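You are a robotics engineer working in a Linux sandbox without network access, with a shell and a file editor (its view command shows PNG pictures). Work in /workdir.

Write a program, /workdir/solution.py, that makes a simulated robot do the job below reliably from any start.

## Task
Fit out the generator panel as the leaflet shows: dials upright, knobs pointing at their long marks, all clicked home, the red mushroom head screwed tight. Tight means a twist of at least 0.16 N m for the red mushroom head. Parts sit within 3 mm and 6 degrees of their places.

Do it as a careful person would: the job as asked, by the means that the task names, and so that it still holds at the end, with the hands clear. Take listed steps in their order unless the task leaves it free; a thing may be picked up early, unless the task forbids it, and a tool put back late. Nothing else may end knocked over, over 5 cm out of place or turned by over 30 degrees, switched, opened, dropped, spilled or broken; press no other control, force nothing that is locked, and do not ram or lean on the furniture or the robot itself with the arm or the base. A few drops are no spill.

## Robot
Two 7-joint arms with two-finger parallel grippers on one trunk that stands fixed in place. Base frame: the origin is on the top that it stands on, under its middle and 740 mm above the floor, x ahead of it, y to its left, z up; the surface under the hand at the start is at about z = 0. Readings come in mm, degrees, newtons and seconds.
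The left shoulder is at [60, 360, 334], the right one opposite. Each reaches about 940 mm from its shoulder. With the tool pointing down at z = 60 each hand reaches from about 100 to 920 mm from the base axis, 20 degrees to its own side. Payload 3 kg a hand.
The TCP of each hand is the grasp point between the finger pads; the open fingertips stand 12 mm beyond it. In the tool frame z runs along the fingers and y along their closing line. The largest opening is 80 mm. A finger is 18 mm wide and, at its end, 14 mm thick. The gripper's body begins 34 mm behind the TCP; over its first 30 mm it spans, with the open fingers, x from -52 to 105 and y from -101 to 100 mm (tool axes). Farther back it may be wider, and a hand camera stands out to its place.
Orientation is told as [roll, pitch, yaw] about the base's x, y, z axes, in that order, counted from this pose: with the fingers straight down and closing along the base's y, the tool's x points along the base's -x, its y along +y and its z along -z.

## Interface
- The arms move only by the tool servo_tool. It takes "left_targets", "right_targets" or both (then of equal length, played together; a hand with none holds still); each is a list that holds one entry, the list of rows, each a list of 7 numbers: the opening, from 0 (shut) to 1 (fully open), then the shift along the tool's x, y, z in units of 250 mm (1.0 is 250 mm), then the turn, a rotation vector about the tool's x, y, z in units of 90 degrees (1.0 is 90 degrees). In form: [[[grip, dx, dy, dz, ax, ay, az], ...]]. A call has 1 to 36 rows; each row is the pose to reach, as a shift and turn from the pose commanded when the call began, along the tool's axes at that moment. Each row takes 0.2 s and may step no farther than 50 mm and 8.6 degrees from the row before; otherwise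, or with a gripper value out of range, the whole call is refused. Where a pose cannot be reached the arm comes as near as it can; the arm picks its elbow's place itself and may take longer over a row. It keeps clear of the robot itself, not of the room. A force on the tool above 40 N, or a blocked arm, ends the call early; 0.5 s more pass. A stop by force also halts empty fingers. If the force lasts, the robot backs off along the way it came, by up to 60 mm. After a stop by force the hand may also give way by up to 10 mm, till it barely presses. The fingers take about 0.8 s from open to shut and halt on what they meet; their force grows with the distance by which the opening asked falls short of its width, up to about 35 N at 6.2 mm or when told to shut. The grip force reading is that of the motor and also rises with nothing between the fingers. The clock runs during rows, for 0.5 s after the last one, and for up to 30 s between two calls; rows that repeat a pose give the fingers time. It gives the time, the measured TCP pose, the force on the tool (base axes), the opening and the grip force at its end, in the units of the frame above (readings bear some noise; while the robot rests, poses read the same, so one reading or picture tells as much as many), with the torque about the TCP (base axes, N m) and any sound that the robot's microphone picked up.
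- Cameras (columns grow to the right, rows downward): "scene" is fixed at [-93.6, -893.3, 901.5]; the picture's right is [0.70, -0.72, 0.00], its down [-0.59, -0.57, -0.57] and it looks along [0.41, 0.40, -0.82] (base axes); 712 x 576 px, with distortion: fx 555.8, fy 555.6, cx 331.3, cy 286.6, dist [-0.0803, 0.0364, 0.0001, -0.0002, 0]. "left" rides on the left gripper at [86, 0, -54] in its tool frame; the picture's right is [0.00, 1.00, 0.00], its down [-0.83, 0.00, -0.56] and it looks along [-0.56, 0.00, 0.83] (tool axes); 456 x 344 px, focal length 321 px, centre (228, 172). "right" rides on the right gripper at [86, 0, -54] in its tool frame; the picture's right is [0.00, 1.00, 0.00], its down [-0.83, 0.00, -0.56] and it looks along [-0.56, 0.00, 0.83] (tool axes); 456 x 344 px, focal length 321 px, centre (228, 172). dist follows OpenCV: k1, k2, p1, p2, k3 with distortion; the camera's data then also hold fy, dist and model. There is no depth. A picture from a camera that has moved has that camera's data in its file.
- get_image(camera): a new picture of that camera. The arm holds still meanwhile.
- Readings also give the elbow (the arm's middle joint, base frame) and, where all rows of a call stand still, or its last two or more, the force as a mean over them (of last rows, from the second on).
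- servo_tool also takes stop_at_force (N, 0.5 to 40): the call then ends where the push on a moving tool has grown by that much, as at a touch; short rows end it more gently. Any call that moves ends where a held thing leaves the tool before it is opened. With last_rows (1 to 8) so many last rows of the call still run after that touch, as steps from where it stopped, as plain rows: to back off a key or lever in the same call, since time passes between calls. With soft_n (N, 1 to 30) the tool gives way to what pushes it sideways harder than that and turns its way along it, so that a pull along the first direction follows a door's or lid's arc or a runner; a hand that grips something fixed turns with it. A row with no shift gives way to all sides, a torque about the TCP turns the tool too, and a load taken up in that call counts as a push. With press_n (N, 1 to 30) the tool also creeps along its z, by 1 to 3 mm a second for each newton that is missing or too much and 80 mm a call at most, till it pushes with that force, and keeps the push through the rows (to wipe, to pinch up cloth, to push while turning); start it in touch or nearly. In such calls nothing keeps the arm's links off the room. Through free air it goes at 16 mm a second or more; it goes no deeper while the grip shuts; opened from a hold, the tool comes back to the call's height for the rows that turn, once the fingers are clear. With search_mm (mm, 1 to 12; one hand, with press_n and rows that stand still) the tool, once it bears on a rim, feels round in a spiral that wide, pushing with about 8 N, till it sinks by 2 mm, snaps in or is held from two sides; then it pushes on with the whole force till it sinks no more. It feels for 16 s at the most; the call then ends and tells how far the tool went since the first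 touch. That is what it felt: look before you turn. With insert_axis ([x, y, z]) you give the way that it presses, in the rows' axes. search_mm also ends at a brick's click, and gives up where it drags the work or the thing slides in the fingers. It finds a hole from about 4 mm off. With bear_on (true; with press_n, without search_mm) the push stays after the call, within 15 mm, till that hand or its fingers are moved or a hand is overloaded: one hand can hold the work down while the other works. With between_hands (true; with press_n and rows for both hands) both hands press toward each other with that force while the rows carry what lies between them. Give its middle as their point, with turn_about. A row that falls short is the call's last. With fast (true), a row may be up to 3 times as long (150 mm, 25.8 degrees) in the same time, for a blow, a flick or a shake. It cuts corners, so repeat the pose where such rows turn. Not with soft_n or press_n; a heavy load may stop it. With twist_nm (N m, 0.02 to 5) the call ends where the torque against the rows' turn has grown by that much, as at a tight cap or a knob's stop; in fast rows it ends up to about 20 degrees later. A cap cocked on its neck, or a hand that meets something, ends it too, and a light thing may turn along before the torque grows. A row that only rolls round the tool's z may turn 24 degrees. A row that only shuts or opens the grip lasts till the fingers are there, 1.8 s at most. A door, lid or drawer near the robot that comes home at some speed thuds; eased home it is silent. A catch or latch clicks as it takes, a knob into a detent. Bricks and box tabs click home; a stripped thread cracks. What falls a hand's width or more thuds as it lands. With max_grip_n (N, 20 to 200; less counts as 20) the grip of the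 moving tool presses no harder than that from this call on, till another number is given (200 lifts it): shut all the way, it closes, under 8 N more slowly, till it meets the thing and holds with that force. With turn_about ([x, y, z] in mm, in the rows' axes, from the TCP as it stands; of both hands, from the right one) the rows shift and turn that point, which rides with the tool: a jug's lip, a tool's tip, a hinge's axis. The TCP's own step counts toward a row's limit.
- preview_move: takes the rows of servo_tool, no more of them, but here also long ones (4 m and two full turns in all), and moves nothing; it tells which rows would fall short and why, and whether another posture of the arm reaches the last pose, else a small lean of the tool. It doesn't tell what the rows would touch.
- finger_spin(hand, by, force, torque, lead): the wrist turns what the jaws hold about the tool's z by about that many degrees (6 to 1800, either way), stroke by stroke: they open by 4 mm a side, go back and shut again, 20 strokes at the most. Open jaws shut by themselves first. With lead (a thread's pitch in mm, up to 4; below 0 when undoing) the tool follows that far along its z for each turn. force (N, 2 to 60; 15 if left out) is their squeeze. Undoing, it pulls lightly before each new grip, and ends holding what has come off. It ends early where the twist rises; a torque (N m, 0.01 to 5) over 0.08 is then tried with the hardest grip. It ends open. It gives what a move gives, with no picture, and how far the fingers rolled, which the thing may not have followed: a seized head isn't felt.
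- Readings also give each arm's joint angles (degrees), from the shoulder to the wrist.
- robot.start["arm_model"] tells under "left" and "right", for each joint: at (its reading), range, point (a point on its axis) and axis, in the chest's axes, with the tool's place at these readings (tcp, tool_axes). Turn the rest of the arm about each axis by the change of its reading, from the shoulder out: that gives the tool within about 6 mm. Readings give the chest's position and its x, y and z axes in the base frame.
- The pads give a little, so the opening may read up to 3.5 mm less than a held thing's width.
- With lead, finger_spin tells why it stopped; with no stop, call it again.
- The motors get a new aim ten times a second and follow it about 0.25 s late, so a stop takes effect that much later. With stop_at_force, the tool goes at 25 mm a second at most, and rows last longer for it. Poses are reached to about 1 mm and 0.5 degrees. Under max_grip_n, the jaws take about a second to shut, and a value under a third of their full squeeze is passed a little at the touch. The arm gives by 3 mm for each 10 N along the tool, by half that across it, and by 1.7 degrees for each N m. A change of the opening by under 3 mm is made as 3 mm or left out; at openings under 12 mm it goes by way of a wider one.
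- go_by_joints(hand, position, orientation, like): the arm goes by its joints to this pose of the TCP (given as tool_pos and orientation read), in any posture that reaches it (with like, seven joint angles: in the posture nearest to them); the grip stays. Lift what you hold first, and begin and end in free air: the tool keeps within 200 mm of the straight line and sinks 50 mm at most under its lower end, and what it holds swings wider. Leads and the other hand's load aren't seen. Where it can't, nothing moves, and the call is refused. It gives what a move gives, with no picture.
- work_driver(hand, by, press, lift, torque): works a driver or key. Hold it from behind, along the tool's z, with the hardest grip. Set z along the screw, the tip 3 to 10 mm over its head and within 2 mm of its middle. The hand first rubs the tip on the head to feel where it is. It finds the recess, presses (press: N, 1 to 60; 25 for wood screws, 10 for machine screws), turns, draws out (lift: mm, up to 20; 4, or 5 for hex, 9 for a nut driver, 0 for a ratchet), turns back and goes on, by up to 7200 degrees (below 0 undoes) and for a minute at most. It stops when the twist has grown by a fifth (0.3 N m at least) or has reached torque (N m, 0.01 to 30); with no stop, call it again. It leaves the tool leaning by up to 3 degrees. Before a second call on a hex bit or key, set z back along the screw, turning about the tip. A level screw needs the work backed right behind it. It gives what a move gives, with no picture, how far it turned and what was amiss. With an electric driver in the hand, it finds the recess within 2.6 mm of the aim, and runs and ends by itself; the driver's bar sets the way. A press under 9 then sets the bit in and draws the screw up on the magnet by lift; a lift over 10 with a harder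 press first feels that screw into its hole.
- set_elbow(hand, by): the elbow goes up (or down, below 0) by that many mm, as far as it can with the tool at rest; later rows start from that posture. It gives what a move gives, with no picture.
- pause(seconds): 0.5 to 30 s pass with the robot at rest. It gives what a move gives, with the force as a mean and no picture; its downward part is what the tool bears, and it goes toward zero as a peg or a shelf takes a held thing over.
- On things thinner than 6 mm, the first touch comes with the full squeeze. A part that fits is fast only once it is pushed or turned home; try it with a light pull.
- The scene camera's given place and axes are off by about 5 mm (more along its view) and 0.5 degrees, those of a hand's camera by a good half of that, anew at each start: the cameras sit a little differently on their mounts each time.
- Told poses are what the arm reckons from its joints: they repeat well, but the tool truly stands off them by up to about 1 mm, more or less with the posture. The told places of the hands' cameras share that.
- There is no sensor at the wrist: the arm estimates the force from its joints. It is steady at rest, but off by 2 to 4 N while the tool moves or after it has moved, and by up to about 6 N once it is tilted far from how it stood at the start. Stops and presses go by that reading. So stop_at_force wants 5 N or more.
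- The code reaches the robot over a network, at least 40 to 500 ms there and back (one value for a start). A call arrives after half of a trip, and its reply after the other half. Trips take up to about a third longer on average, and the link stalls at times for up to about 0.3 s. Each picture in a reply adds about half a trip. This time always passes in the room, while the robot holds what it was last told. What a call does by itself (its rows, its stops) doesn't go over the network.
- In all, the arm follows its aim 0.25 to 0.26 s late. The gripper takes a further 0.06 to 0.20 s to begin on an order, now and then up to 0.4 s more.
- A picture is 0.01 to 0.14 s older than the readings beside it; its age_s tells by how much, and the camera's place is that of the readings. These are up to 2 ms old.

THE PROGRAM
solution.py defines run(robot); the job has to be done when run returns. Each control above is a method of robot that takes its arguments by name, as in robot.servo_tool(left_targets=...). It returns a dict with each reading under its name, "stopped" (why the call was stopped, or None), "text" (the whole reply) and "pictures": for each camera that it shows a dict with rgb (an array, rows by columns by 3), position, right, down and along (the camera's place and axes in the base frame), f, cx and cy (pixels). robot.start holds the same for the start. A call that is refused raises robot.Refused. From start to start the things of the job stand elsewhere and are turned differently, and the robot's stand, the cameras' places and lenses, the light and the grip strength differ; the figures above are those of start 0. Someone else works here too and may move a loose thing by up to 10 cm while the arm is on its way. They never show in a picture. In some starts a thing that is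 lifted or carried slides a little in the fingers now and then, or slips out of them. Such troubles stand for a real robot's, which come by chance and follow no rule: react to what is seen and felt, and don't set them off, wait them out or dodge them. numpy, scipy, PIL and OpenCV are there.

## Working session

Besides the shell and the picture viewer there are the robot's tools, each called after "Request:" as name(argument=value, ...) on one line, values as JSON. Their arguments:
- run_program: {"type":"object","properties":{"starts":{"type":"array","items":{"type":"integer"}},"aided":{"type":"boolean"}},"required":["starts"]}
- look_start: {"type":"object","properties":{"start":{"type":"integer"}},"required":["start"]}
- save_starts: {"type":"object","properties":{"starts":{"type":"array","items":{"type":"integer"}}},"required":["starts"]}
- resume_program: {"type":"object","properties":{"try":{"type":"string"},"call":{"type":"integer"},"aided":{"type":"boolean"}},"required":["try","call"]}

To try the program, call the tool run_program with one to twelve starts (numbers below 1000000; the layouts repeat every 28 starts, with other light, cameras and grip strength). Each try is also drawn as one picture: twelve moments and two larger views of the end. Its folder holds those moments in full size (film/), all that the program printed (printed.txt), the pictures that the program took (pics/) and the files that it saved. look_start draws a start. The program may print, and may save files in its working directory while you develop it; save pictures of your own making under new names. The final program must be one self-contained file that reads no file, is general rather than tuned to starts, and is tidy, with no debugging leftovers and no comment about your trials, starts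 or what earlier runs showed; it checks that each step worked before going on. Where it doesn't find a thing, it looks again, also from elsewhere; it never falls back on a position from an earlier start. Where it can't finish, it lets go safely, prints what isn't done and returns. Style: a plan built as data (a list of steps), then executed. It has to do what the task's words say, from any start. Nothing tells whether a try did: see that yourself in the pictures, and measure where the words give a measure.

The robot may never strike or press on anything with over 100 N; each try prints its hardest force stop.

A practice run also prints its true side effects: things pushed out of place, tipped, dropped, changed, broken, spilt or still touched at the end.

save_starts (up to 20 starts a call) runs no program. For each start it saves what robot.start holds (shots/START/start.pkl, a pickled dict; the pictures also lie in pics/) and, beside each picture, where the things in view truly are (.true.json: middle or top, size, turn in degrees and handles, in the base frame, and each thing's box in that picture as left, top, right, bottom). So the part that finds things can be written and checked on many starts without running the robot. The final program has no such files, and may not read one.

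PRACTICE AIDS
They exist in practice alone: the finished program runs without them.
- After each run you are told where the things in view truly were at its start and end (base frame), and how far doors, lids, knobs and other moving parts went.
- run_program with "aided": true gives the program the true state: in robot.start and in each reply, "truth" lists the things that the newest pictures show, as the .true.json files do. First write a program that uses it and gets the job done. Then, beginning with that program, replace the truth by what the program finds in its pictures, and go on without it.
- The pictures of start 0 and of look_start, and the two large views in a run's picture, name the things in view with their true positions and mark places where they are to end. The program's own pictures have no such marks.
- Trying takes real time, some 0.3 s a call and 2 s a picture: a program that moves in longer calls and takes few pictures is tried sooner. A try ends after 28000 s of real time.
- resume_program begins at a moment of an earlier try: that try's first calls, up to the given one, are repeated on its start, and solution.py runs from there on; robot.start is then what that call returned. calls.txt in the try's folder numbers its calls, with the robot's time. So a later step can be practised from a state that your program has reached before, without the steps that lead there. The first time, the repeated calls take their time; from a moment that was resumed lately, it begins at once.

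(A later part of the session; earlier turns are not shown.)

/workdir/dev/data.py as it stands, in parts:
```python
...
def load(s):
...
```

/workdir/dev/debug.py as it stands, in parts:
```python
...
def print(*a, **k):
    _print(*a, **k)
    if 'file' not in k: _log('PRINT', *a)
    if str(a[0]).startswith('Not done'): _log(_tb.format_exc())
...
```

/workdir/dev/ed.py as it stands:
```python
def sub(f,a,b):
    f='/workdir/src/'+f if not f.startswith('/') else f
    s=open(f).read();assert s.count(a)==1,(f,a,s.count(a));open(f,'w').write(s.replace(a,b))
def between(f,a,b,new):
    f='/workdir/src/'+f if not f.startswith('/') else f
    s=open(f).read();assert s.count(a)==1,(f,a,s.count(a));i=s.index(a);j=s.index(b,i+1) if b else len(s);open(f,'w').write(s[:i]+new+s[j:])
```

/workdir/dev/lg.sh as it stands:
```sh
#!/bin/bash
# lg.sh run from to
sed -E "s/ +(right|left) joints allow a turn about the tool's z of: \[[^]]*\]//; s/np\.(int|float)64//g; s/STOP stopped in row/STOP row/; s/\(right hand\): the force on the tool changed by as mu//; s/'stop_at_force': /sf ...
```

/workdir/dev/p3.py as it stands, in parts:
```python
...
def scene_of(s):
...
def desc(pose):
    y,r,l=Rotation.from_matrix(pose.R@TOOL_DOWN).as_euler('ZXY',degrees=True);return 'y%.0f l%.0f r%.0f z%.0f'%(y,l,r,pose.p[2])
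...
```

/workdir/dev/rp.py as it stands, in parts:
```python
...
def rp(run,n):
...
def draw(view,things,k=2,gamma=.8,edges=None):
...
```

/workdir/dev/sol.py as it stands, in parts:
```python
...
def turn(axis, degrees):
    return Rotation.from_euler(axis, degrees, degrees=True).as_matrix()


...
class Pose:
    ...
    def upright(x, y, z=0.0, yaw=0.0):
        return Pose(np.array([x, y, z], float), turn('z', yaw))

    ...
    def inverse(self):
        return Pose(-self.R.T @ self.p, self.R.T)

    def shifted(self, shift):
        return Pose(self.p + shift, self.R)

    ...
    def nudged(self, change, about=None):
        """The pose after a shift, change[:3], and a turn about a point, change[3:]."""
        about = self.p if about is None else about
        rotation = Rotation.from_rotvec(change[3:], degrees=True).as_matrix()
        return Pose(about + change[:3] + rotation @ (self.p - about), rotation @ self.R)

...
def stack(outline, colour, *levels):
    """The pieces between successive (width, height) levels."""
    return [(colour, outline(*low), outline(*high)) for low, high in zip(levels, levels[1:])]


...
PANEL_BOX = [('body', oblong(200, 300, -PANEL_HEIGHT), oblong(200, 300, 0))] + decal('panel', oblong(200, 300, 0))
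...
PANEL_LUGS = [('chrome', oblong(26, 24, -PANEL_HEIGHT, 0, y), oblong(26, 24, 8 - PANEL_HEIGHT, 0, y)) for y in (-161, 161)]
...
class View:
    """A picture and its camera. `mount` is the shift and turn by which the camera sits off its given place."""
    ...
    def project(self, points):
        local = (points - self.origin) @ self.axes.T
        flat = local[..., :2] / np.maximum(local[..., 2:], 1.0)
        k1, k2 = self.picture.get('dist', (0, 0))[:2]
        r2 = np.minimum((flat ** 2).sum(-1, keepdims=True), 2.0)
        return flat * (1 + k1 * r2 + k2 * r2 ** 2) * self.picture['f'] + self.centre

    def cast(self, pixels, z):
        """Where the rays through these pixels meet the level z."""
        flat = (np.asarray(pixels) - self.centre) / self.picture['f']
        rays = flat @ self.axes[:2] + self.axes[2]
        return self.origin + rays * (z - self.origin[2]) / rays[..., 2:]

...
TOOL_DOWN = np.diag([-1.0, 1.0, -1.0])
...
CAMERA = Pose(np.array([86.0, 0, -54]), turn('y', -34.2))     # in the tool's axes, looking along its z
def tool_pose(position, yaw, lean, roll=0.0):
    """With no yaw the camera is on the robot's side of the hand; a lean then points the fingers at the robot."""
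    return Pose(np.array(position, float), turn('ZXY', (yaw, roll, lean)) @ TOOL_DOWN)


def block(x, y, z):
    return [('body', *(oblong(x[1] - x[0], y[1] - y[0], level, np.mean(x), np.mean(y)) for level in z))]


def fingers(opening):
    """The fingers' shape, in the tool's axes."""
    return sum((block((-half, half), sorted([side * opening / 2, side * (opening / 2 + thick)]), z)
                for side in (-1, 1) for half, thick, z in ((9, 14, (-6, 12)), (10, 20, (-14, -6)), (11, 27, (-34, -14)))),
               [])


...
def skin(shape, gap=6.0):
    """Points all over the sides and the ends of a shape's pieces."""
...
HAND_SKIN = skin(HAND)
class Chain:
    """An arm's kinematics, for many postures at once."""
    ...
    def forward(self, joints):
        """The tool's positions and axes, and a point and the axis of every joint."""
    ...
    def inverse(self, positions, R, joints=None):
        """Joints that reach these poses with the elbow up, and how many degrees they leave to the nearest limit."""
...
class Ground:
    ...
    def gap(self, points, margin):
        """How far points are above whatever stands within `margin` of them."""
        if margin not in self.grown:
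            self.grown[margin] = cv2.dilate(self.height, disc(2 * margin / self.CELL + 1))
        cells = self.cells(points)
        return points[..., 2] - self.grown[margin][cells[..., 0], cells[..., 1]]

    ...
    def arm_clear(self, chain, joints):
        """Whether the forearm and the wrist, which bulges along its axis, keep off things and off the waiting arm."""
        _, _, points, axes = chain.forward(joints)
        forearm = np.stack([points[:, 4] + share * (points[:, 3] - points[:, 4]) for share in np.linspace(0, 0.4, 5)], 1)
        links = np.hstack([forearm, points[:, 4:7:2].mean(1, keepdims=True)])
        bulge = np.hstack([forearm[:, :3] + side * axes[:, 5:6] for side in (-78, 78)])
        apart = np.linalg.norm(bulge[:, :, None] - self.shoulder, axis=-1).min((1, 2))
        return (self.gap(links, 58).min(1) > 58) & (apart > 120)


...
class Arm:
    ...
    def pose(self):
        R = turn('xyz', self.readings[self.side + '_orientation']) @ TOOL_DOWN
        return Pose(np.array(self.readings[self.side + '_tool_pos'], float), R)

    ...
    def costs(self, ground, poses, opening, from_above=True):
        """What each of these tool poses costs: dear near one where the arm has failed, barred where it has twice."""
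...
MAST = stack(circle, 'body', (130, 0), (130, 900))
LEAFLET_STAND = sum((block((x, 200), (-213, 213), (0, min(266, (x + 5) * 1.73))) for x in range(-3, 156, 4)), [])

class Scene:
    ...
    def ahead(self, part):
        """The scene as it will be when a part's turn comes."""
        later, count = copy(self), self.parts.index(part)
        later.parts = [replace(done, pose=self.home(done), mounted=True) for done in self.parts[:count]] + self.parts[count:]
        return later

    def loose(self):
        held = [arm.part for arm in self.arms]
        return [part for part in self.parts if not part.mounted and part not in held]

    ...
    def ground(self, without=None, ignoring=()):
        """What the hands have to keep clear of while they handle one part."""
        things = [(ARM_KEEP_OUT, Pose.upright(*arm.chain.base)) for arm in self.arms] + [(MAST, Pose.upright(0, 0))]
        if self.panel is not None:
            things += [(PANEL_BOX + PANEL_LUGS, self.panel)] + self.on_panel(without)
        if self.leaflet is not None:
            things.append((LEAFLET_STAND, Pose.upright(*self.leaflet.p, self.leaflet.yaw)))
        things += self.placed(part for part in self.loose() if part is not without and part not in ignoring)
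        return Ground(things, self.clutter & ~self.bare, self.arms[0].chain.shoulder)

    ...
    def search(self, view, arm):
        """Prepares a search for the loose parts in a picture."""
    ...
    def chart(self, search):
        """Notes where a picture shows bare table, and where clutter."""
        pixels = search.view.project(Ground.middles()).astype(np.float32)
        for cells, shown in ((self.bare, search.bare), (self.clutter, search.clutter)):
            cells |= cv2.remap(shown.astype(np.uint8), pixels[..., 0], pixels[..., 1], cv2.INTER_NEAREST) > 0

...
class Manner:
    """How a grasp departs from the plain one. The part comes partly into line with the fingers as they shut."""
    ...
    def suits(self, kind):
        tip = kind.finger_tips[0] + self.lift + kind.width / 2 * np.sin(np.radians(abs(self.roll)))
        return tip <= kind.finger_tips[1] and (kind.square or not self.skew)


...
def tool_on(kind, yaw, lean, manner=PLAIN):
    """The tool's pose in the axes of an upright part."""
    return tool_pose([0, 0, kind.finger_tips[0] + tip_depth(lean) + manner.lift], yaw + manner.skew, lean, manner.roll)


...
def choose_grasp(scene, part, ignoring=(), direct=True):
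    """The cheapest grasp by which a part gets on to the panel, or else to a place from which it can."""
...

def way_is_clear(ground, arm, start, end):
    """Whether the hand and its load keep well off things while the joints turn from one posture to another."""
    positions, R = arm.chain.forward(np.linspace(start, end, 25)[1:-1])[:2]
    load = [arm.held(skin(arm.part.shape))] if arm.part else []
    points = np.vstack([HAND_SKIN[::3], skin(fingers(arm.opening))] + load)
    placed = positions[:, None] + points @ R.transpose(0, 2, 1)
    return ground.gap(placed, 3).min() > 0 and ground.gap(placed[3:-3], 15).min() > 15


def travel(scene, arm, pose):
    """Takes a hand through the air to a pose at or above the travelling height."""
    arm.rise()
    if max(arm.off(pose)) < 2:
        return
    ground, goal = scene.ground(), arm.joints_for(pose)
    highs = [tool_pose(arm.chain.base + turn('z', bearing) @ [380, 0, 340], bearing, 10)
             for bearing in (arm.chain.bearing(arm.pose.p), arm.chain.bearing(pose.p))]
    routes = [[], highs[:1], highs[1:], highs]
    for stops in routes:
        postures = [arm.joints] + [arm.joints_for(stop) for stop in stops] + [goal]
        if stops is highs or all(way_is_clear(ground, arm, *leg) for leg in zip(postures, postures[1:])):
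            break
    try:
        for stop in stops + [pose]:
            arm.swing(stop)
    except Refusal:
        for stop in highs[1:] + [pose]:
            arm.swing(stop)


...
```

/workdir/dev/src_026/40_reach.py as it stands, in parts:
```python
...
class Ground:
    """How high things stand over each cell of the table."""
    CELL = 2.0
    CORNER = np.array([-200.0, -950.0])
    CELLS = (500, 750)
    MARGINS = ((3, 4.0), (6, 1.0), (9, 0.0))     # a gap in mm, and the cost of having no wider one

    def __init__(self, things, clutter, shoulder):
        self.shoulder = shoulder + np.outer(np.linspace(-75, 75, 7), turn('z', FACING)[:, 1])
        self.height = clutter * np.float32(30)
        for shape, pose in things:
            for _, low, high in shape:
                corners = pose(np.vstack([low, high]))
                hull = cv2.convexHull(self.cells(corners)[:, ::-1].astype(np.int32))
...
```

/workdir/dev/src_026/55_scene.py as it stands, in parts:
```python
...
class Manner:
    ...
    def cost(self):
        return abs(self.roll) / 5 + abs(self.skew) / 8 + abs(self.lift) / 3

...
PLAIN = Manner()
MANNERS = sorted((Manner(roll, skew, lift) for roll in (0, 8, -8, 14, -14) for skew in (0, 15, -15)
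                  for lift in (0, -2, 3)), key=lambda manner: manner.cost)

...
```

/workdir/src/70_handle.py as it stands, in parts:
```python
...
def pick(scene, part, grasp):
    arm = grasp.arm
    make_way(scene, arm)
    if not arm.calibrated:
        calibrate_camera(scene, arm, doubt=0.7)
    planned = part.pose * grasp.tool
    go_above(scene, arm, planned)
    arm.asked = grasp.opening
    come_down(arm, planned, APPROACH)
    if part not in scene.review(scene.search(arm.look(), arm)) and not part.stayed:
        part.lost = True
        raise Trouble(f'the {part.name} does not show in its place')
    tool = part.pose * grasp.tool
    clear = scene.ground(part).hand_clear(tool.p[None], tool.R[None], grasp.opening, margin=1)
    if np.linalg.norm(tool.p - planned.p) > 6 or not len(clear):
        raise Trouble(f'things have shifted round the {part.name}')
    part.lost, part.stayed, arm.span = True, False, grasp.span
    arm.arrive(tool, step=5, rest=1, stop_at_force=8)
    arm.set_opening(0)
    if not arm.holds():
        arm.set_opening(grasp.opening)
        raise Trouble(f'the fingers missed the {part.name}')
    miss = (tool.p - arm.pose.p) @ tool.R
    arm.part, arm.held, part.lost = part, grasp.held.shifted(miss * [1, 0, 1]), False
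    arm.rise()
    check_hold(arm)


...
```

View /workdir/view/a.png

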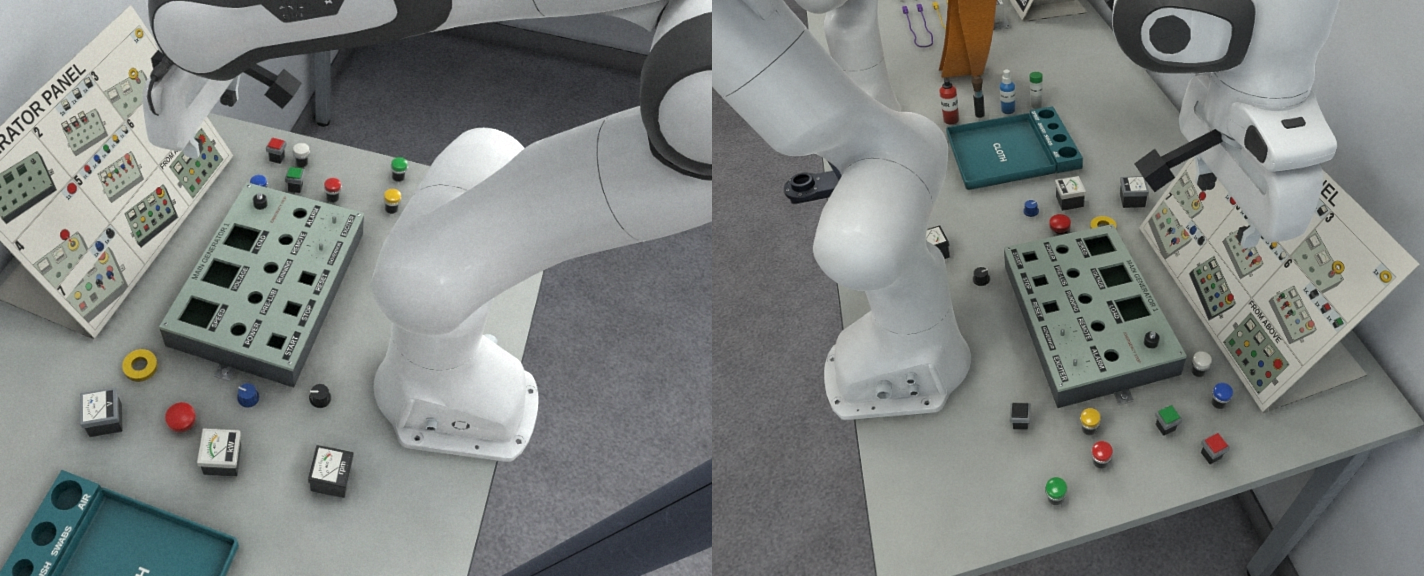

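```bash
cd /workdir/dev; cat > w11.py <<'E'
from p3 import *
import json,glob
seen={}
for s in range(28):
    for f in glob.glob(f'../shots/{s}/pics/*.true.json'):
        d=json.load(open(f));d=d if isinstance(d,list) else d.get('things',d)
        py=None
        for t in d:
            if not any(k in t['name'] for k in('meter','lamp','button','knob','mushroom','collar','leaflet')): seen.setdefault(t['name'],set()).add((tuple(t.get('centre',t.get('top',[]))),tuple(t.get('size',[]))))
for k,v in seen.items(): print(k,sorted(v)[:3])
st=pickle.load(open('../shots/21/start.pkl','rb'));c=Chain(st,'left')
for p in(tool_pose([537.9,71.7,309.4],-11.6,45.2,2.4),tool_pose([525.5,75.6,313.1],-11.7,45,2.3),tool_pose([363,-131,160],-30,66)):
    q,r=c.inverse(p.p[None],p.R[None]);_,_,pts,ax=c.forward(q);print(q.round(),r,'\n',pts[0,3:].round(),ax[0,5].round(2))
for s in range(28):
    st=pickle.load(open(f'../shots/{s}/start.pkl','rb'));print(s,np.round(st['left_tool_pos']),end='; ')
E
python w11.py
```

```text
teal caddy [((333.0, 25.0, 14.0), (200.0, 245.0, 28.0)), ((333.0, 125.0, 14.0), (200.0, 245.0, 28.0)), ((334.0, 25.0, 14.0), (200.0, 245.0, 28.0))]
swab tube [((433.0, 180.0, 40.0), (30.0, 30.0, 80.0)), ((433.0, 280.0, 40.0), (30.0, 30.0, 80.0))]
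small spray bottle [((366.0, 180.0, 50.0), (34.0, 34.0, 100.0))]
[[ 27.  34.   0.  73.  10. 117.  17.]] [61.94] 
 [[279. 249. 550.]
 [627.  71. 516.]
 [627.  71. 516.]
 [607.  55. 380.]] [ 0.4   0.9  -0.17]
[[ 27.  31.   0.  78.  10. 115.  17.]] [63.54] 
 [[267. 254. 563.]
 [614.  75. 520.]
 [614.  75. 520.]
 [594.  59. 384.]] [ 0.4   0.9  -0.17]
[[ 50.  65.   0.  49.  23. 129.  23.]] [34.4] 
 [[ 267.  115.  395.]
 [ 516. -179.  318.]
 [ 516. -179.  318.]
 [ 442. -177.  201.]] [ 0.6   0.71 -0.36]
0 [556. -58. 305.]; 1 [485.  -2. 297.]; 2 [484. -29. 372.]; 3 [574.  -6. 299.]; 4 [553. -81. 317.]; 5 [557. -56. 269.]; 6 [564. -65. 272.]; 7 [566. -52. 276.]; 8 [558. -50. 323.]; 9 [644. -26. 328.]; 10 [532. -78. 295.]; 11 [541.  -8. 330.]; 12 [518. -93. 338.]; 13 [540. -92. 346.]; 14 [572. -32. 296.]; 15 [482. -52. 375.]; 16 [634. -29. 312.]; 17 [557. -54. 358.]; 18 [585. -42. 275.]; 19 [484. -29. 375.]; 20 [ 556. -108.  303.]; 21 [595. -23. 337.]; 22 [485. -12. 361.]; 23 [616. -35. 366.]; 24 [563. -83. 335.]; 25 [559. -40. 369.]; 26 [550.  -9. 308.]; 27 [552. -94. 341.]; 
```

```bash
cd /workdir/dev; python - <<'E'
import pickle,numpy as np,json,glob
for s in range(28):
    st=pickle.load(open(f'../shots/{s}/start.pkl','rb'));p=st['pictures']['scene'];print(s,np.round(p['position']),np.round(p['along'],1),end='; ')
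print(glob.glob('../runs/026_start49/pics/000*'))
E
cat ../runs/026_start49/pics/000_scene.json | head -c 600; cd ..; python - <<'E'
import cv2,numpy as np
a=cv2.imread('/workdir/runs/026_start49/film.png');print(a.shape);cv2.imwrite('/workdir/view/a.png',a)
E
```

```text
0 [ -94. -893.  902.] [ 0.4  0.4 -0.8]; 1 [  105. -1089.   615.] [ 0.2  0.8 -0.6]; 2 [ 53. 120. 948.] [ 0.3 -0.5 -0.8]; 3 [  65. -965.  822.] [ 0.2  0.6 -0.7]; 4 [ -169. -1220.   956.] [ 0.4  0.7 -0.7]; 5 [  71. -957.  732.] [ 0.3  0.7 -0.7]; 6 [108. 190. 859.] [ 0.2 -0.5 -0.8]; 7 [-103.   66.  872.] [ 0.5 -0.4 -0.8]; 8 [   33. -1083.   735.] [ 0.4  0.7 -0.6]; 9 [ 97. 196. 939.] [ 0.2 -0.5 -0.8]; 10 [ -154. -1017.  1211.] [ 0.4  0.4 -0.8]; 11 [  85. -615. 1084.] [ 0.3  0.2 -0.9]; 12 [   84. -1111.   789.] [ 0.2  0.7 -0.7]; 13 [120.  68. 912.] [ 0.2 -0.5 -0.8]; 14 [-155. -997.  714.] [ 0.4  0.7 -0.6]; 15 [-124.  296.  631.] [ 0.6 -0.6 -0.5]; 16 [  70. -939.  725.] [ 0.2  0.7 -0.7]; 17 [ 22.  77. 945.] [ 0.3 -0.5 -0.8]; 18 [ -284. -1121.   970.] [ 0.5  0.6 -0.7]; 19 [  -36. -1398.   950.] [ 0.3  0.7 -0.6]; 20 [-153. -874.  758.] [ 0.5  0.5 -0.7]; 21 [  2. 169. 912.] [ 0.2 -0.6 -0.8]; 22 [ 83. 130. 965.] [ 0.2 -0.5 -0.8]; 23 [  -2. -912.  946.] [ 0.3  0.4 -0.8]; 24 [ 43.  44. 926.] [ 0.3 -0.5 -0.8]; 25 [-127. -941.  710.] [ 0.5  0.6 -0.6]; 26 [  134. -1067.   750.] [ 0.1  0.7 -0.7]; 27 [ -80. -878.  942.] [ 0.4  0.4 -0.8]; ['../runs/026_start49/pics/000_scene.png', '../runs/026_start49/pics/000_left.json', '../runs/026_start49/pics/000_left.png', '../runs/026_start49/pics/000_scene.json', '../runs/026_start49/pics/000_right.png', '../runs/026_start49/pics/000_right.json']
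{"position": [-51.8, 363.1, 671.5], "right": [-0.8962, -0.4437, 0.0], "down": [-0.2439, 0.4927, -0.8353], "along": [0.3706, -0.7486, -0.5498], "f": 749.9, "cx": 331.3, "cy": 286.6, "fy": 749.6, "dist": [-0.0803, 0.0364, 0.0001, -0.0002, 0], "model": "radial", "age_s": 0.039}(1000, 1280, 3)
```

View /workdir/view/a.png

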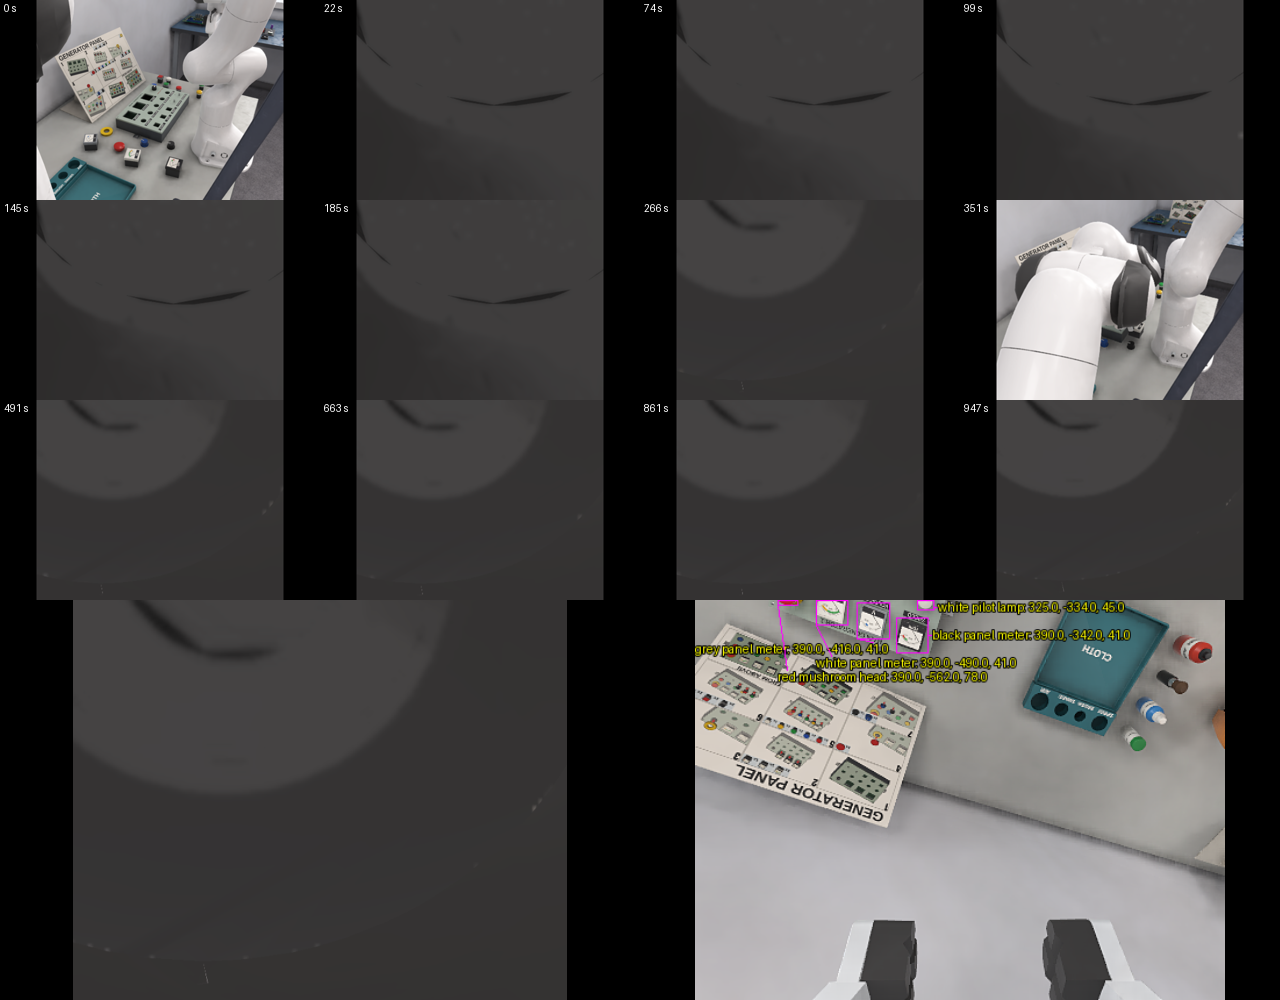

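```bash
cd /workdir/dev; cat > w12.py <<'E'
from rp import *
T=tool_pose([304,-271,760],20,0);C=T*CAMERA
pic=dict(rgb=np.zeros((344,456,3),np.uint8),position=C.p,right=T.R@[0,1,0],down=T.R@[-.83,0,-.56],along=T.R@[-.56,0,.83],f=321,cx=228,cy=172)
v=View(pic);print(v.cast(np.array([[456,234],[180.6,157.4]]),0))
ims=[]
for r in sorted(glob.glob('../runs/026_start*'))[:12]:
    sc,a,v,T=rp(r.split('/')[-1],6)
    im=draw(v,[],k=1)
    for x,c in((700,(0,0,255)),(750,(0,255,0)),(800,(255,0,0))):
        u=v.project(np.array([[x,y,0] for y in range(-900,300,50)],float));cv2.polylines(im,[u.round().astype(np.int32)],False,c,1)
    ims.append(im);print(r[-7:],sc.panel.p.round(),T.get('leaflet',{}).get('centre'))
cv2.imwrite('../view/a.png',np.vstack([np.hstack(ims[k:k+3]) for k in (0,3,6)]))
E
python w12.py
```

```text
[[ 713.55  734.41    0.  ]
 [ 739.44 -260.79    0.  ]]
start28 [ 330. -450.   50.] [556.0, -543.0, 133.0]
start29 [ 329. -349.   50.] [584.0, -394.0, 133.0]
start32 [ 330. -349.   50.] [613.0, -376.0, 133.0]
start40 [ 330. -450.   50.] [620.0, -377.0, 133.0]
start44 [ 330. -250.   50.] [598.0, -174.0, 133.0]
start45 [ 330. -450.   50.] [590.0, -483.0, 133.0]
start46 [ 330. -349.   50.] [602.0, -319.0, 133.0]
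start47 [ 329. -449.   50.] [580.0, -526.0, 133.0]
start48 [ 331. -350.   50.] [604.0, -406.0, 133.0]
start49 [ 329. -451.   50.] [614.0, -490.0, 133.0]
start50 [ 330. -450.   50.] [594.0, -506.0, 133.0]
start51 [ 330. -450.   50.] [616.0, -427.0, 133.0]
```

View /workdir/view/a.png

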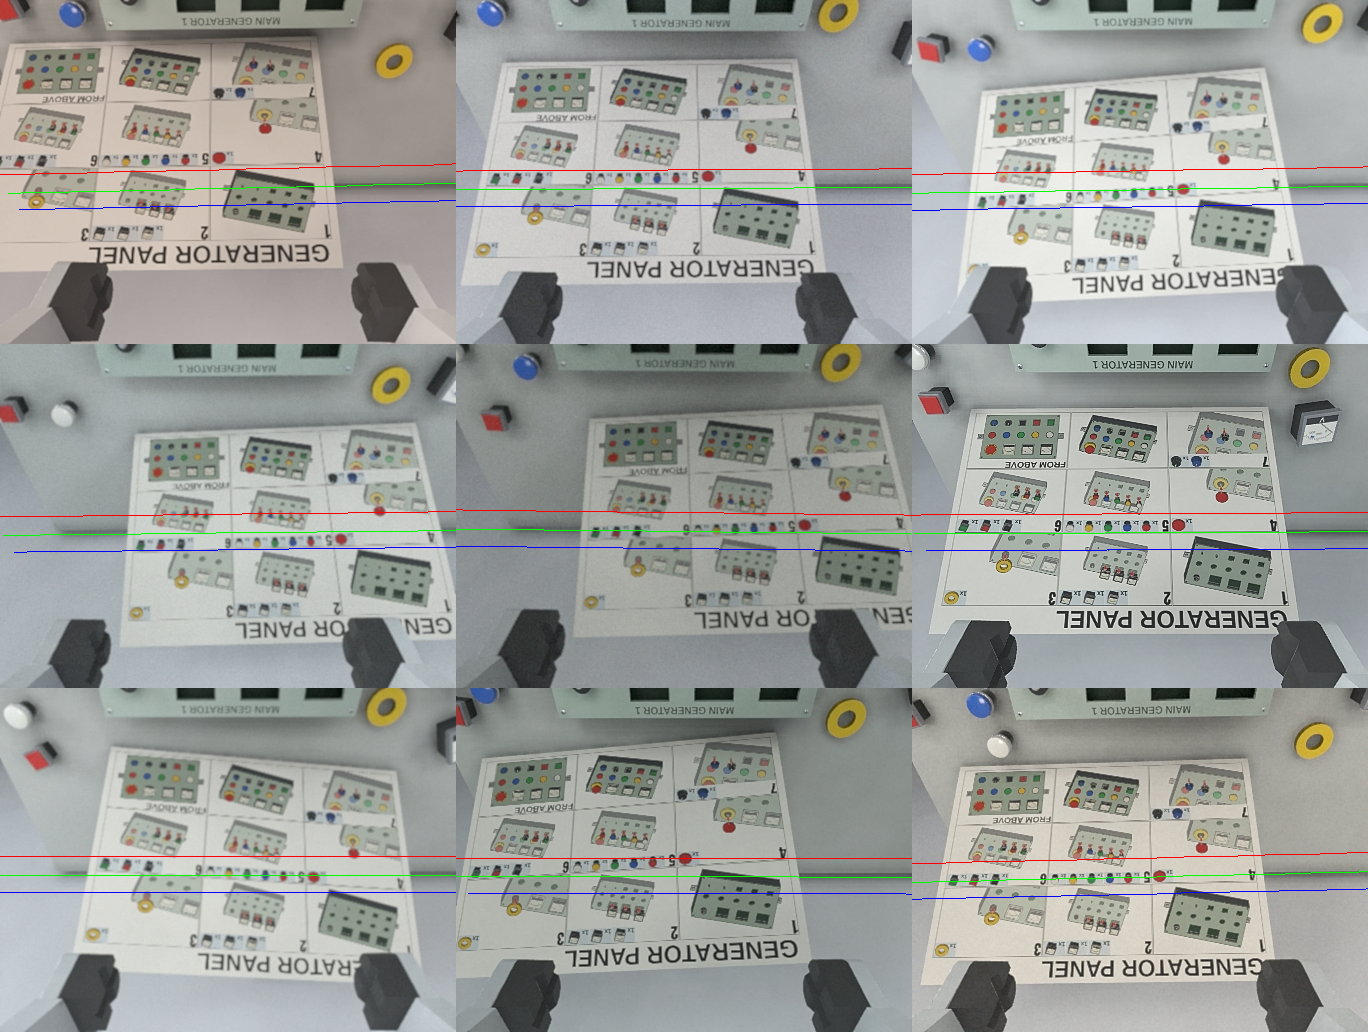

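```bash
cd /workdir; cd dev; cat > w12.py <<'E'
from rp import *
ims=[]
for s in (1,14,19,16):
    st=pickle.load(open(f'../shots/{s}/start.pkl','rb'));v=View(st['pictures']['scene']);im=draw(v,[],k=1)
    for y in (300,400,500,600):
        for z in (0,):
            u=v.project(np.array([[x,y,z] for x in range(100,750,50)],float));cv2.polylines(im,[u.round().astype(np.int32)],False,(0,0,255),1);cv2.putText(im,str(y),tuple(u[-1].round().astype(int)),0,.4,(0,0,255))
    ims.append(im[:330])
cv2.imwrite('../view/a.png',np.vstack([np.hstack(ims[k:k+2]) for k in (0,2)]))
E
python w12.py
```

```text
(no output)
```

View /workdir/view/a.png

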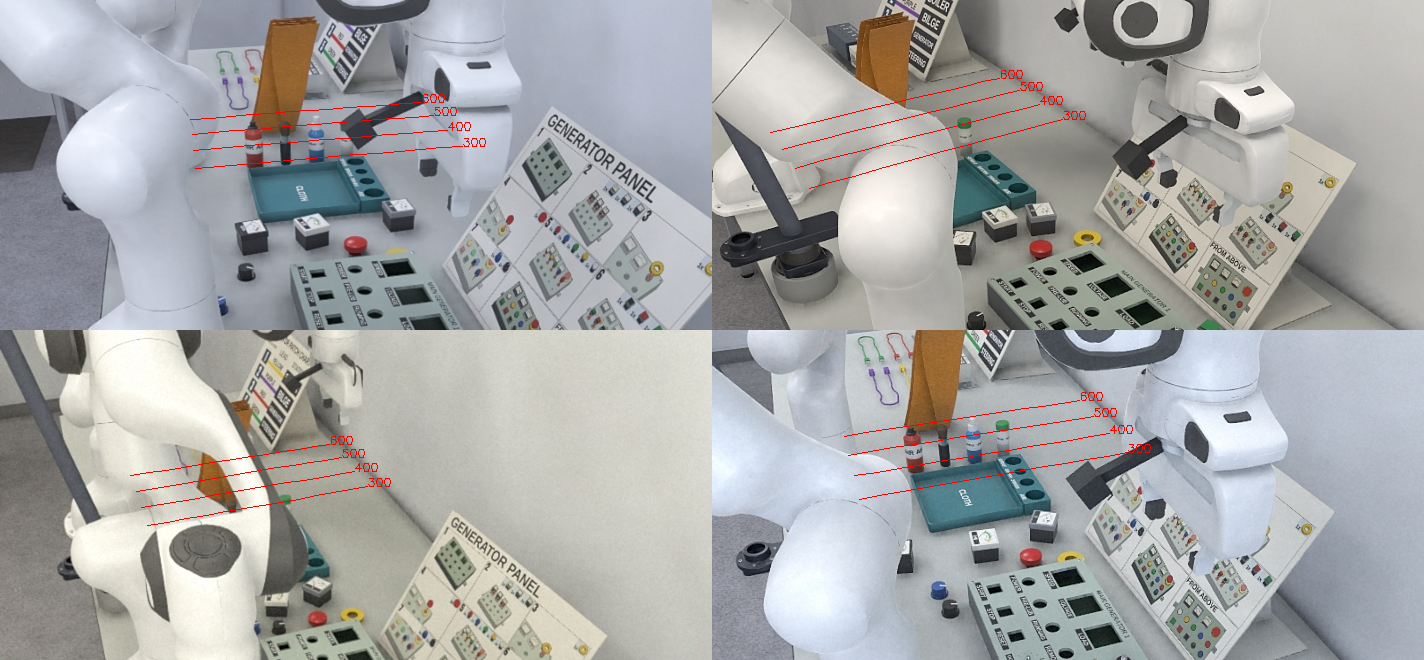

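```bash
cd /workdir; cat > /tmp/e.py <<'E'
import sys; sys.path.insert(0,'dev')
from ed import *
sub('55_scene.py','''LEAFLET_STAND =''','''WALL = block((730, 800), (-950, 550), (0, 2000))
NEXT_JOB = block((-150, 400), (590, 1100), (0, 60)) + block((-150, 400), (770, 1100), (0, 260))     # from the panel
LEAFLET_STAND =''')
sub('55_scene.py','''[(MAST, Pose.upright(0, 0))]''','''[(MAST + WALL, Pose.upright(0, 0))]''')
sub('55_scene.py','''[(PANEL_BOX + PANEL_LUGS, self.panel)]''','''[(PANEL_BOX + PANEL_LUGS + NEXT_JOB, self.panel)]''')
sub('40_reach.py','''        _, _, points, axes = chain.forward(joints)
        forearm''','''        tool, R, points, axes = chain.forward(joints)
        forearm''')
sub('40_reach.py','''        links = np.hstack([forearm, points[:, 4:7:2].mean(1, keepdims=True)])
''','''        links = np.hstack([forearm, np.stack([points[:, 4:7:2].mean(1), tool - 225 * R[:, :, 2]], 1)])
''')
between('60_look.py','def way_is_clear','def travel','''def way_is_clear(ground, arm, start, end):
    """Whether the arm, its hand and its load keep well off things while the joints turn from one posture to another."""
    postures = np.linspace(start, end, 25)[1:-1]
    positions, R = arm.chain.forward(postures)[:2]
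    load = [arm.held(skin(arm.part.shape))] if arm.part else []
    points = np.vstack([HAND_SKIN[::3], skin(fingers(arm.opening))] + load)
    placed = positions[:, None] + points @ R.transpose(0, 2, 1)
    return (ground.gap(placed, 3).min() > 0 and ground.gap(placed[3:-3], 15).min() > 15
            and ground.arm_clear(arm.chain, postures).all())


''')
E
python /tmp/e.py; ./build.sh d; cd dev; grep -n "free_hemmed" ../runs/026_start32/log.txt; cat > w13.py <<'E'
from p3 import *
import sol
sc=scene_of(4);p=sc.parts[12];p0=p.pose;print(p0.p,p0.yaw)
for dx,dy,dyaw in((0,0,0),(-1,0,0),(1,0,0),(0,1,0),(0,-1,0),(-2,2,0),(0,0,2),(0,0,-2)):
    p.pose=Pose.upright(p0.p[0]+dx,p0.p[1]+dy,0,p0.yaw+dyaw);out=[]
    for S,ig in((sc,sc.loose()),(sc.ahead(sc.parts[2]),sc.loose()),(sc.ahead(p),sc.loose())):
        g=choose_grasp(S,p,ig);out.append('%.1f %s'%(g.cost,g.arm and g.arm.side[0]+' '+desc(p.pose*g.tool)))
    print(dx,dy,dyaw,*out,sep=' | ')
E
python w13.py
```

```text
84:[ 60  181s] free_hemmed_in  (26.6s)
[ 178. -452.    0.] 8.0
0 | 0 | 0 | 17.9 r y-67 l50 r14 z41 | 17.9 r y-67 l50 r14 z41 | 17.9 r y-67 l50 r14 z41
-1 | 0 | 0 | 17.9 r y-67 l50 r14 z41 | 18.0 r y-67 l50 r14 z41 | 18.0 r y-67 l50 r14 z41
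1 | 0 | 0 | 19.6 r y-82 l55 r14 z41 | 19.7 r y-82 l55 r14 z41 | 19.6 r y-82 l55 r14 z41
0 | 1 | 0 | 19.7 r y-82 l55 r14 z41 | 19.8 r y-82 l55 r14 z41 | 19.7 r y-82 l55 r14 z41
0 | -1 | 0 | 17.9 r y-67 l50 r14 z41 | 17.9 r y-67 l50 r14 z41 | 17.9 r y-67 l50 r14 z41
-2 | 2 | 0 | 21.0 r y-67 l55 r14 z41 | 21.1 r y-67 l55 r14 z41 | 21.0 r y-67 l55 r14 z41
0 | 0 | 2 | 17.9 r y-65 l50 r14 z41 | 17.9 r y-65 l50 r14 z41 | 17.9 r y-65 l50 r14 z41
0 | 0 | -2 | 18.0 r y-69 l50 r14 z41 | 18.0 r y-69 l50 r14 z41 | 18.0 r y-69 l50 r14 z41
```

```bash
cd /workdir/dev; dev=1; ../dev/lg.sh 026_start32 226 236 170 | grep -v preview; cat >> rp.py <<'E'
def full(run,n,last=12):
    """scene at picture n with the chart from the survey"""
    sc,a,v,T=rp(run,n)
    for k in range(7,last+1):
        s2,a2,v2,_=rp(run,k);sc.chart(s2.search(v2,a2))
    s0=rp(run,last+1)[0]
    sc.table=[p.pose.p for p in s0.parts if p.pose is not None]+[x.chain.base for x in sc.arms]+list(sc.panel(PANEL_BOX[0][1]))
    return sc,a,v,T
def desc(pose):
    y,r,l=Rotation.from_matrix(pose.R@TOOL_DOWN).as_euler('ZXY',degrees=True);return 'y%.0f l%.0f r%.0f z%.0f'%(y,l,r,pose.p[2])
E
cat > w13.py <<'E'
from rp import *
sc,a,v,T=full('026_start32',37);print([p.name for p in sc.loose()],sc.panel.p,sc.panel.yaw);p=sc.parts[12];print(p.pose.p,p.pose.yaw,p.tilt,p.lost)
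for S,ig in((sc,()),(sc,sc.loose()),(sc.ahead(p),sc.loose())):
    g=choose_grasp(S,p,ig);print(g.cost,g.arm and desc(p.pose*g.tool))
g=sc.ground(p);im=np.dstack([sc.bare*90,np.minimum(g.height*4,255),(sc.clutter&~sc.bare)*200]).astype(np.uint8)
cv2.imwrite('../view/a.png',cv2.resize(im[::-1,::-1][70:420,120:],None,fx=1.5,fy=1.5))
E
python w13.py
```

```text
[227  643s]    r servo [ 268.1 -290.8  103.5] y-0.4 l30.0 r0.0 w26.6 F [ 1.6 -0.3 -1. ] {sf(10)}  
[228  643s]    r PIC p036
[228  643s] panel_seen HELD red button err [-0.7  0.2  4.2] yaw -0.4 tilt 0.0/0 foot 62.2/58.0; panel shift [ 0.1 -0.8 -0.1] (0.0s)
[229  645s]    r servo [ 268.  -291.   101.3] y-0.4 l30.0 r0.0 w26.6 F [ 0.3 -1.8 -1.4]   
[230  650s]    r servo [ 267.9 -291.7   72.7] y-0.4 l29.9 r0.0 w26.6 F [-0.3 -1.4  1.5] {sf(12)} STOP row 21  
[231  654s]    r servo [ 267.7 -292.    71.4] y-0.3 l30.0 r0.0 w26.6 F [ 0.7 -2.6  0.3] {sf(22)} STOP row 10  heard: snap
[232  655s]    r servo [ 267.7 -292.    71.4] y-0.3 l30.0 r0.0 w36.5 F [ 1.1 -2.1 -0.2]   
[233  656s]    r servo [ 283.5 -286.4  160. ] y-0.2 l30.0 r-0.1 w36.5 F [ 0.5 -2.  -1.9]   
[233  656s] ===== black button
[233  660s] PRINT Not done: fit the black button: no hand can get at the black button
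[233  660s] Traceback (most recent call last):
  File "solution.py", line 1801, in run
    step.action(scene)
    ~~~~~~~~~~~^^^^^^^
  File "solution.py", line 1866, in g
    r = f(*a, **k)
  File "solution.py", line 1753, in fit_part
    persist(scene, part, try_to_fit)
    ~~~~~~~^^^^^^^^^^^^^^^^^^^^^^^^^
  File "solution.py", line 1721, in persist
    if attempt(scene, part):
       ~~~~~~~^^^^^^^^^^^^^
  File "solution.py", line 1737, in try_to_fit
    return make_room(scene, part)
  File "solution.py", line 1705, in make_room
    raise GiveUp(f'no hand can get at the {part.name}')
<run_path>.GiveUp: no hand can get at the black button

[233  660s] ===== black knob
[233  664s] plan_grasp black knob cost 11.3 left [ 199.7 -207.4   18.2] y175.9 l5.0 r0.0 RELAY tilt 0
[234  673s]    r go_by [ 304.  -271.1  759.7] y19.8 l-0.1 r-0.1 w36.5 F [-0.1 -0.7 -0.4]   
[235  677s]    l go_by [ 341.8 -230.7  231.4] y-5.2 l25.0 r0.0 w79.9 F [-0.1  1.2  1.9]   
[236  678s]    l PIC p037
['black button', 'black knob', 'blue knob'] [ 329.92 -349.22   50.  ] -0.39195505718025464
[ 179.36 -451.38    0.  ] 7.587594611295506 0.0 False
inf None
inf None
inf None
```

```bash
cd /workdir/dev; cat > w14.py <<'E'
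from rp import *
from collections import Counter
sc,a,v,T=full('026_start32',37);p=sc.parts[12];g=sc.ground(p);arm=sc.arms[0]
for pos in((179.4,-451.4),(179,-447),(185,-440)):
  P=Pose.upright(*pos,0,7.6);C=[]
  for skew,lean,roll,lift,off in product(range(-30,31,5),range(40,71,5),(0,8,14,20,26),(-2,0,3),(-5,0,5)):
    m=Manner(roll,skew,lift)
    if m.suits(p.kind): C.append((skew,lean,roll,lift,off))
  tools=[P*tool_on(p.kind,270,l,Manner(r,s,li)).shifted(turn('z',270+s)@[o,0,0]) for s,l,r,li,o in C]
  cost=arm.costs(g,tools,46);ok=np.isfinite(cost);print(pos,ok.sum(),len(C))
  for k,n in enumerate(('skew','lean','roll','lift','off')): print('  ',n,sorted(Counter(c[k] for c,o in zip(C,ok) if o).items()))
E
python w14.py
```

```text
(179.4, -451.4) 9 2457
   skew [(-10, 2), (-5, 2), (0, 1), (5, 1), (10, 1), (15, 2)]
   lean [(55, 4), (60, 5)]
   roll [(20, 9)]
   lift [(-2, 9)]
   off [(-5, 2), (0, 5), (5, 2)]
(179, -447) 6 2457
   skew [(-10, 1), (-5, 2), (10, 1), (15, 2)]
   lean [(55, 3), (60, 3)]
   roll [(20, 6)]
   lift [(-2, 6)]
   off [(-5, 1), (0, 3), (5, 2)]
(185, -440) 0 2457
   skew []
   lean []
   roll []
   lift []
   off []
```

```bash
cd /workdir; cat > /tmp/e.py <<'E'
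import sys; sys.path.insert(0,'dev')
from ed import *
sub('40_reach.py','MARGINS = ((3, 4.0), (6, 1.0), (9, 0.0))     #','MARGINS = ((1, 14.0), (3, 4.0), (6, 1.0), (9, 0.0))     #')
sub('70_handle.py','grasp.opening, margin=1)','grasp.opening, margin=0)')
sub('55_scene.py','''for roll in (0, 8, -8, 14, -14) for skew in (0, 15, -15)
                  for lift in (0, -2, 3)), key''','''for roll in (0, 8, -8, 14, -14, 20, -20)
                  for skew in (0, 8, -8, 15, -15) for lift in (0, -2, 3)), key''')
sub('55_scene.py','''        return abs(self.roll) / 5 + abs''','''        return (self.roll / 8) ** 2 + abs''')
E
python /tmp/e.py; ./build.sh d; cd dev; cat > w15.py <<'E'
from p3 import *
rng=np.random.default_rng(0)
for s in map(int,sys.argv[1:]):
    sc=scene_of(s);P0=sc.panel
    for p in sc.parts:
        if np.linalg.norm(p.pose.p-sc.arms[0].chain.base)<175:
            p0=p.pose;out=[];t=time.time()
            for k in range(6):
                sc.panel=P0.nudged(np.r_[rng.normal(0,.7,2),0,0,0,rng.normal(0,.3)]);p.pose=p0.nudged(np.r_[rng.normal(0,1.2,2),0,0,0,rng.normal(0,1)])
                g=choose_grasp(sc.ahead(p),p);out.append('%.0f%s'%(g.cost,g.arm.side[0] if g.arm else ''))
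                if g.arm: d=desc(p.pose*g.tool)
            print(s,p.name,p0.p[:2],*out,d,'%.0fs'%((time.time()-t)/6),flush=True);p.pose=p0;sc.panel=P0
E
(python w15.py 0 1 2 4 6 7 11 16 > /tmp/a.txt & python w15.py 17 18 20 21 22 25 26 27 > /tmp/b.txt; wait); cat /tmp/a.txt /tmp/b.txt
```

```text
0 blue knob [ 183. -294.] 20l 20l 20l 23l 20l 23l y-168 l-25 r14 z23 5s
1 yellow lamp [ 176. -455.] 27r 17r 17r 27r 17r 17r y-60 l45 r-0 z44 6s
1 blue knob [ 116. -229.] 14r 14r 14r 14r 13r 14r y26 l50 r0 z20 6s
2 blue knob [ 159. -266.] 19r 19r 19r 19r 19r 19r y64 l50 r0 z20 5s
4 black button [ 178. -452.] 20r 21r 20r 21r 18r 20r y-82 l55 r14 z41 7s
6 black button [ 143. -488.] 12r 12r 12r 12r 12r 12r y-97 l50 r0 z41 6s
6 black knob [ 167. -239.] 12l 12l 12l 13l 12l 12l y-147 l-5 r8 z18 5s
7 blue knob [ 170. -253.] 13l 13l 13l 13l 12l 13l y-97 l-10 r0 z19 6s
11 black meter [ 117. -239.] 15r 15r 15r 15r 15r 15r y53 l55 r0 z47 3s
16 black button [ 209. -423.] 16l 16l 16l 16l 13l 14l y20 l25 r0 z41 6s
17 black meter [ 152. -249.] 13r 13r 13r 13r 13r 13r y86 l60 r-0 z46 5s
18 black knob [ 186. -262.] 14l 14l 13l 16l 16l 13l y-140 l-5 r8 z18 5s
20 black button [ 137. -495.] 13r 12r 13r 13r 13r 13r y-109 l50 r0 z41 5s
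20 blue knob [ 105. -195.] 14r 14r 14r 14r 14r 14r y26 l50 r0 z20 8s
21 black knob [ 191. -297.] 24l 24l 21l 34l 24l 24l y-168 l-20 r14 z23 5s
22 blue knob [ 183. -294.] 24l 24l 27l 27l 24l 25l y-173 l-20 r14 z23 5s
25 blue knob [ 115. -215.] 11r 13r 8r 13r 10r 9r y59 l40 r0 z20 4s
26 yellow lamp [ 168. -446.] 17r 19r 19r 19r 19r 19r y-59 l55 r14 z41 5s
26 black knob [ 193. -256.] 13l 13l 13l 13l 12l 13l y-179 l5 r8 z18 4s
27 black knob [ 182. -275.] 14l 14l 16l 16l 13l 13l y-180 l-5 r8 z18 5s
```

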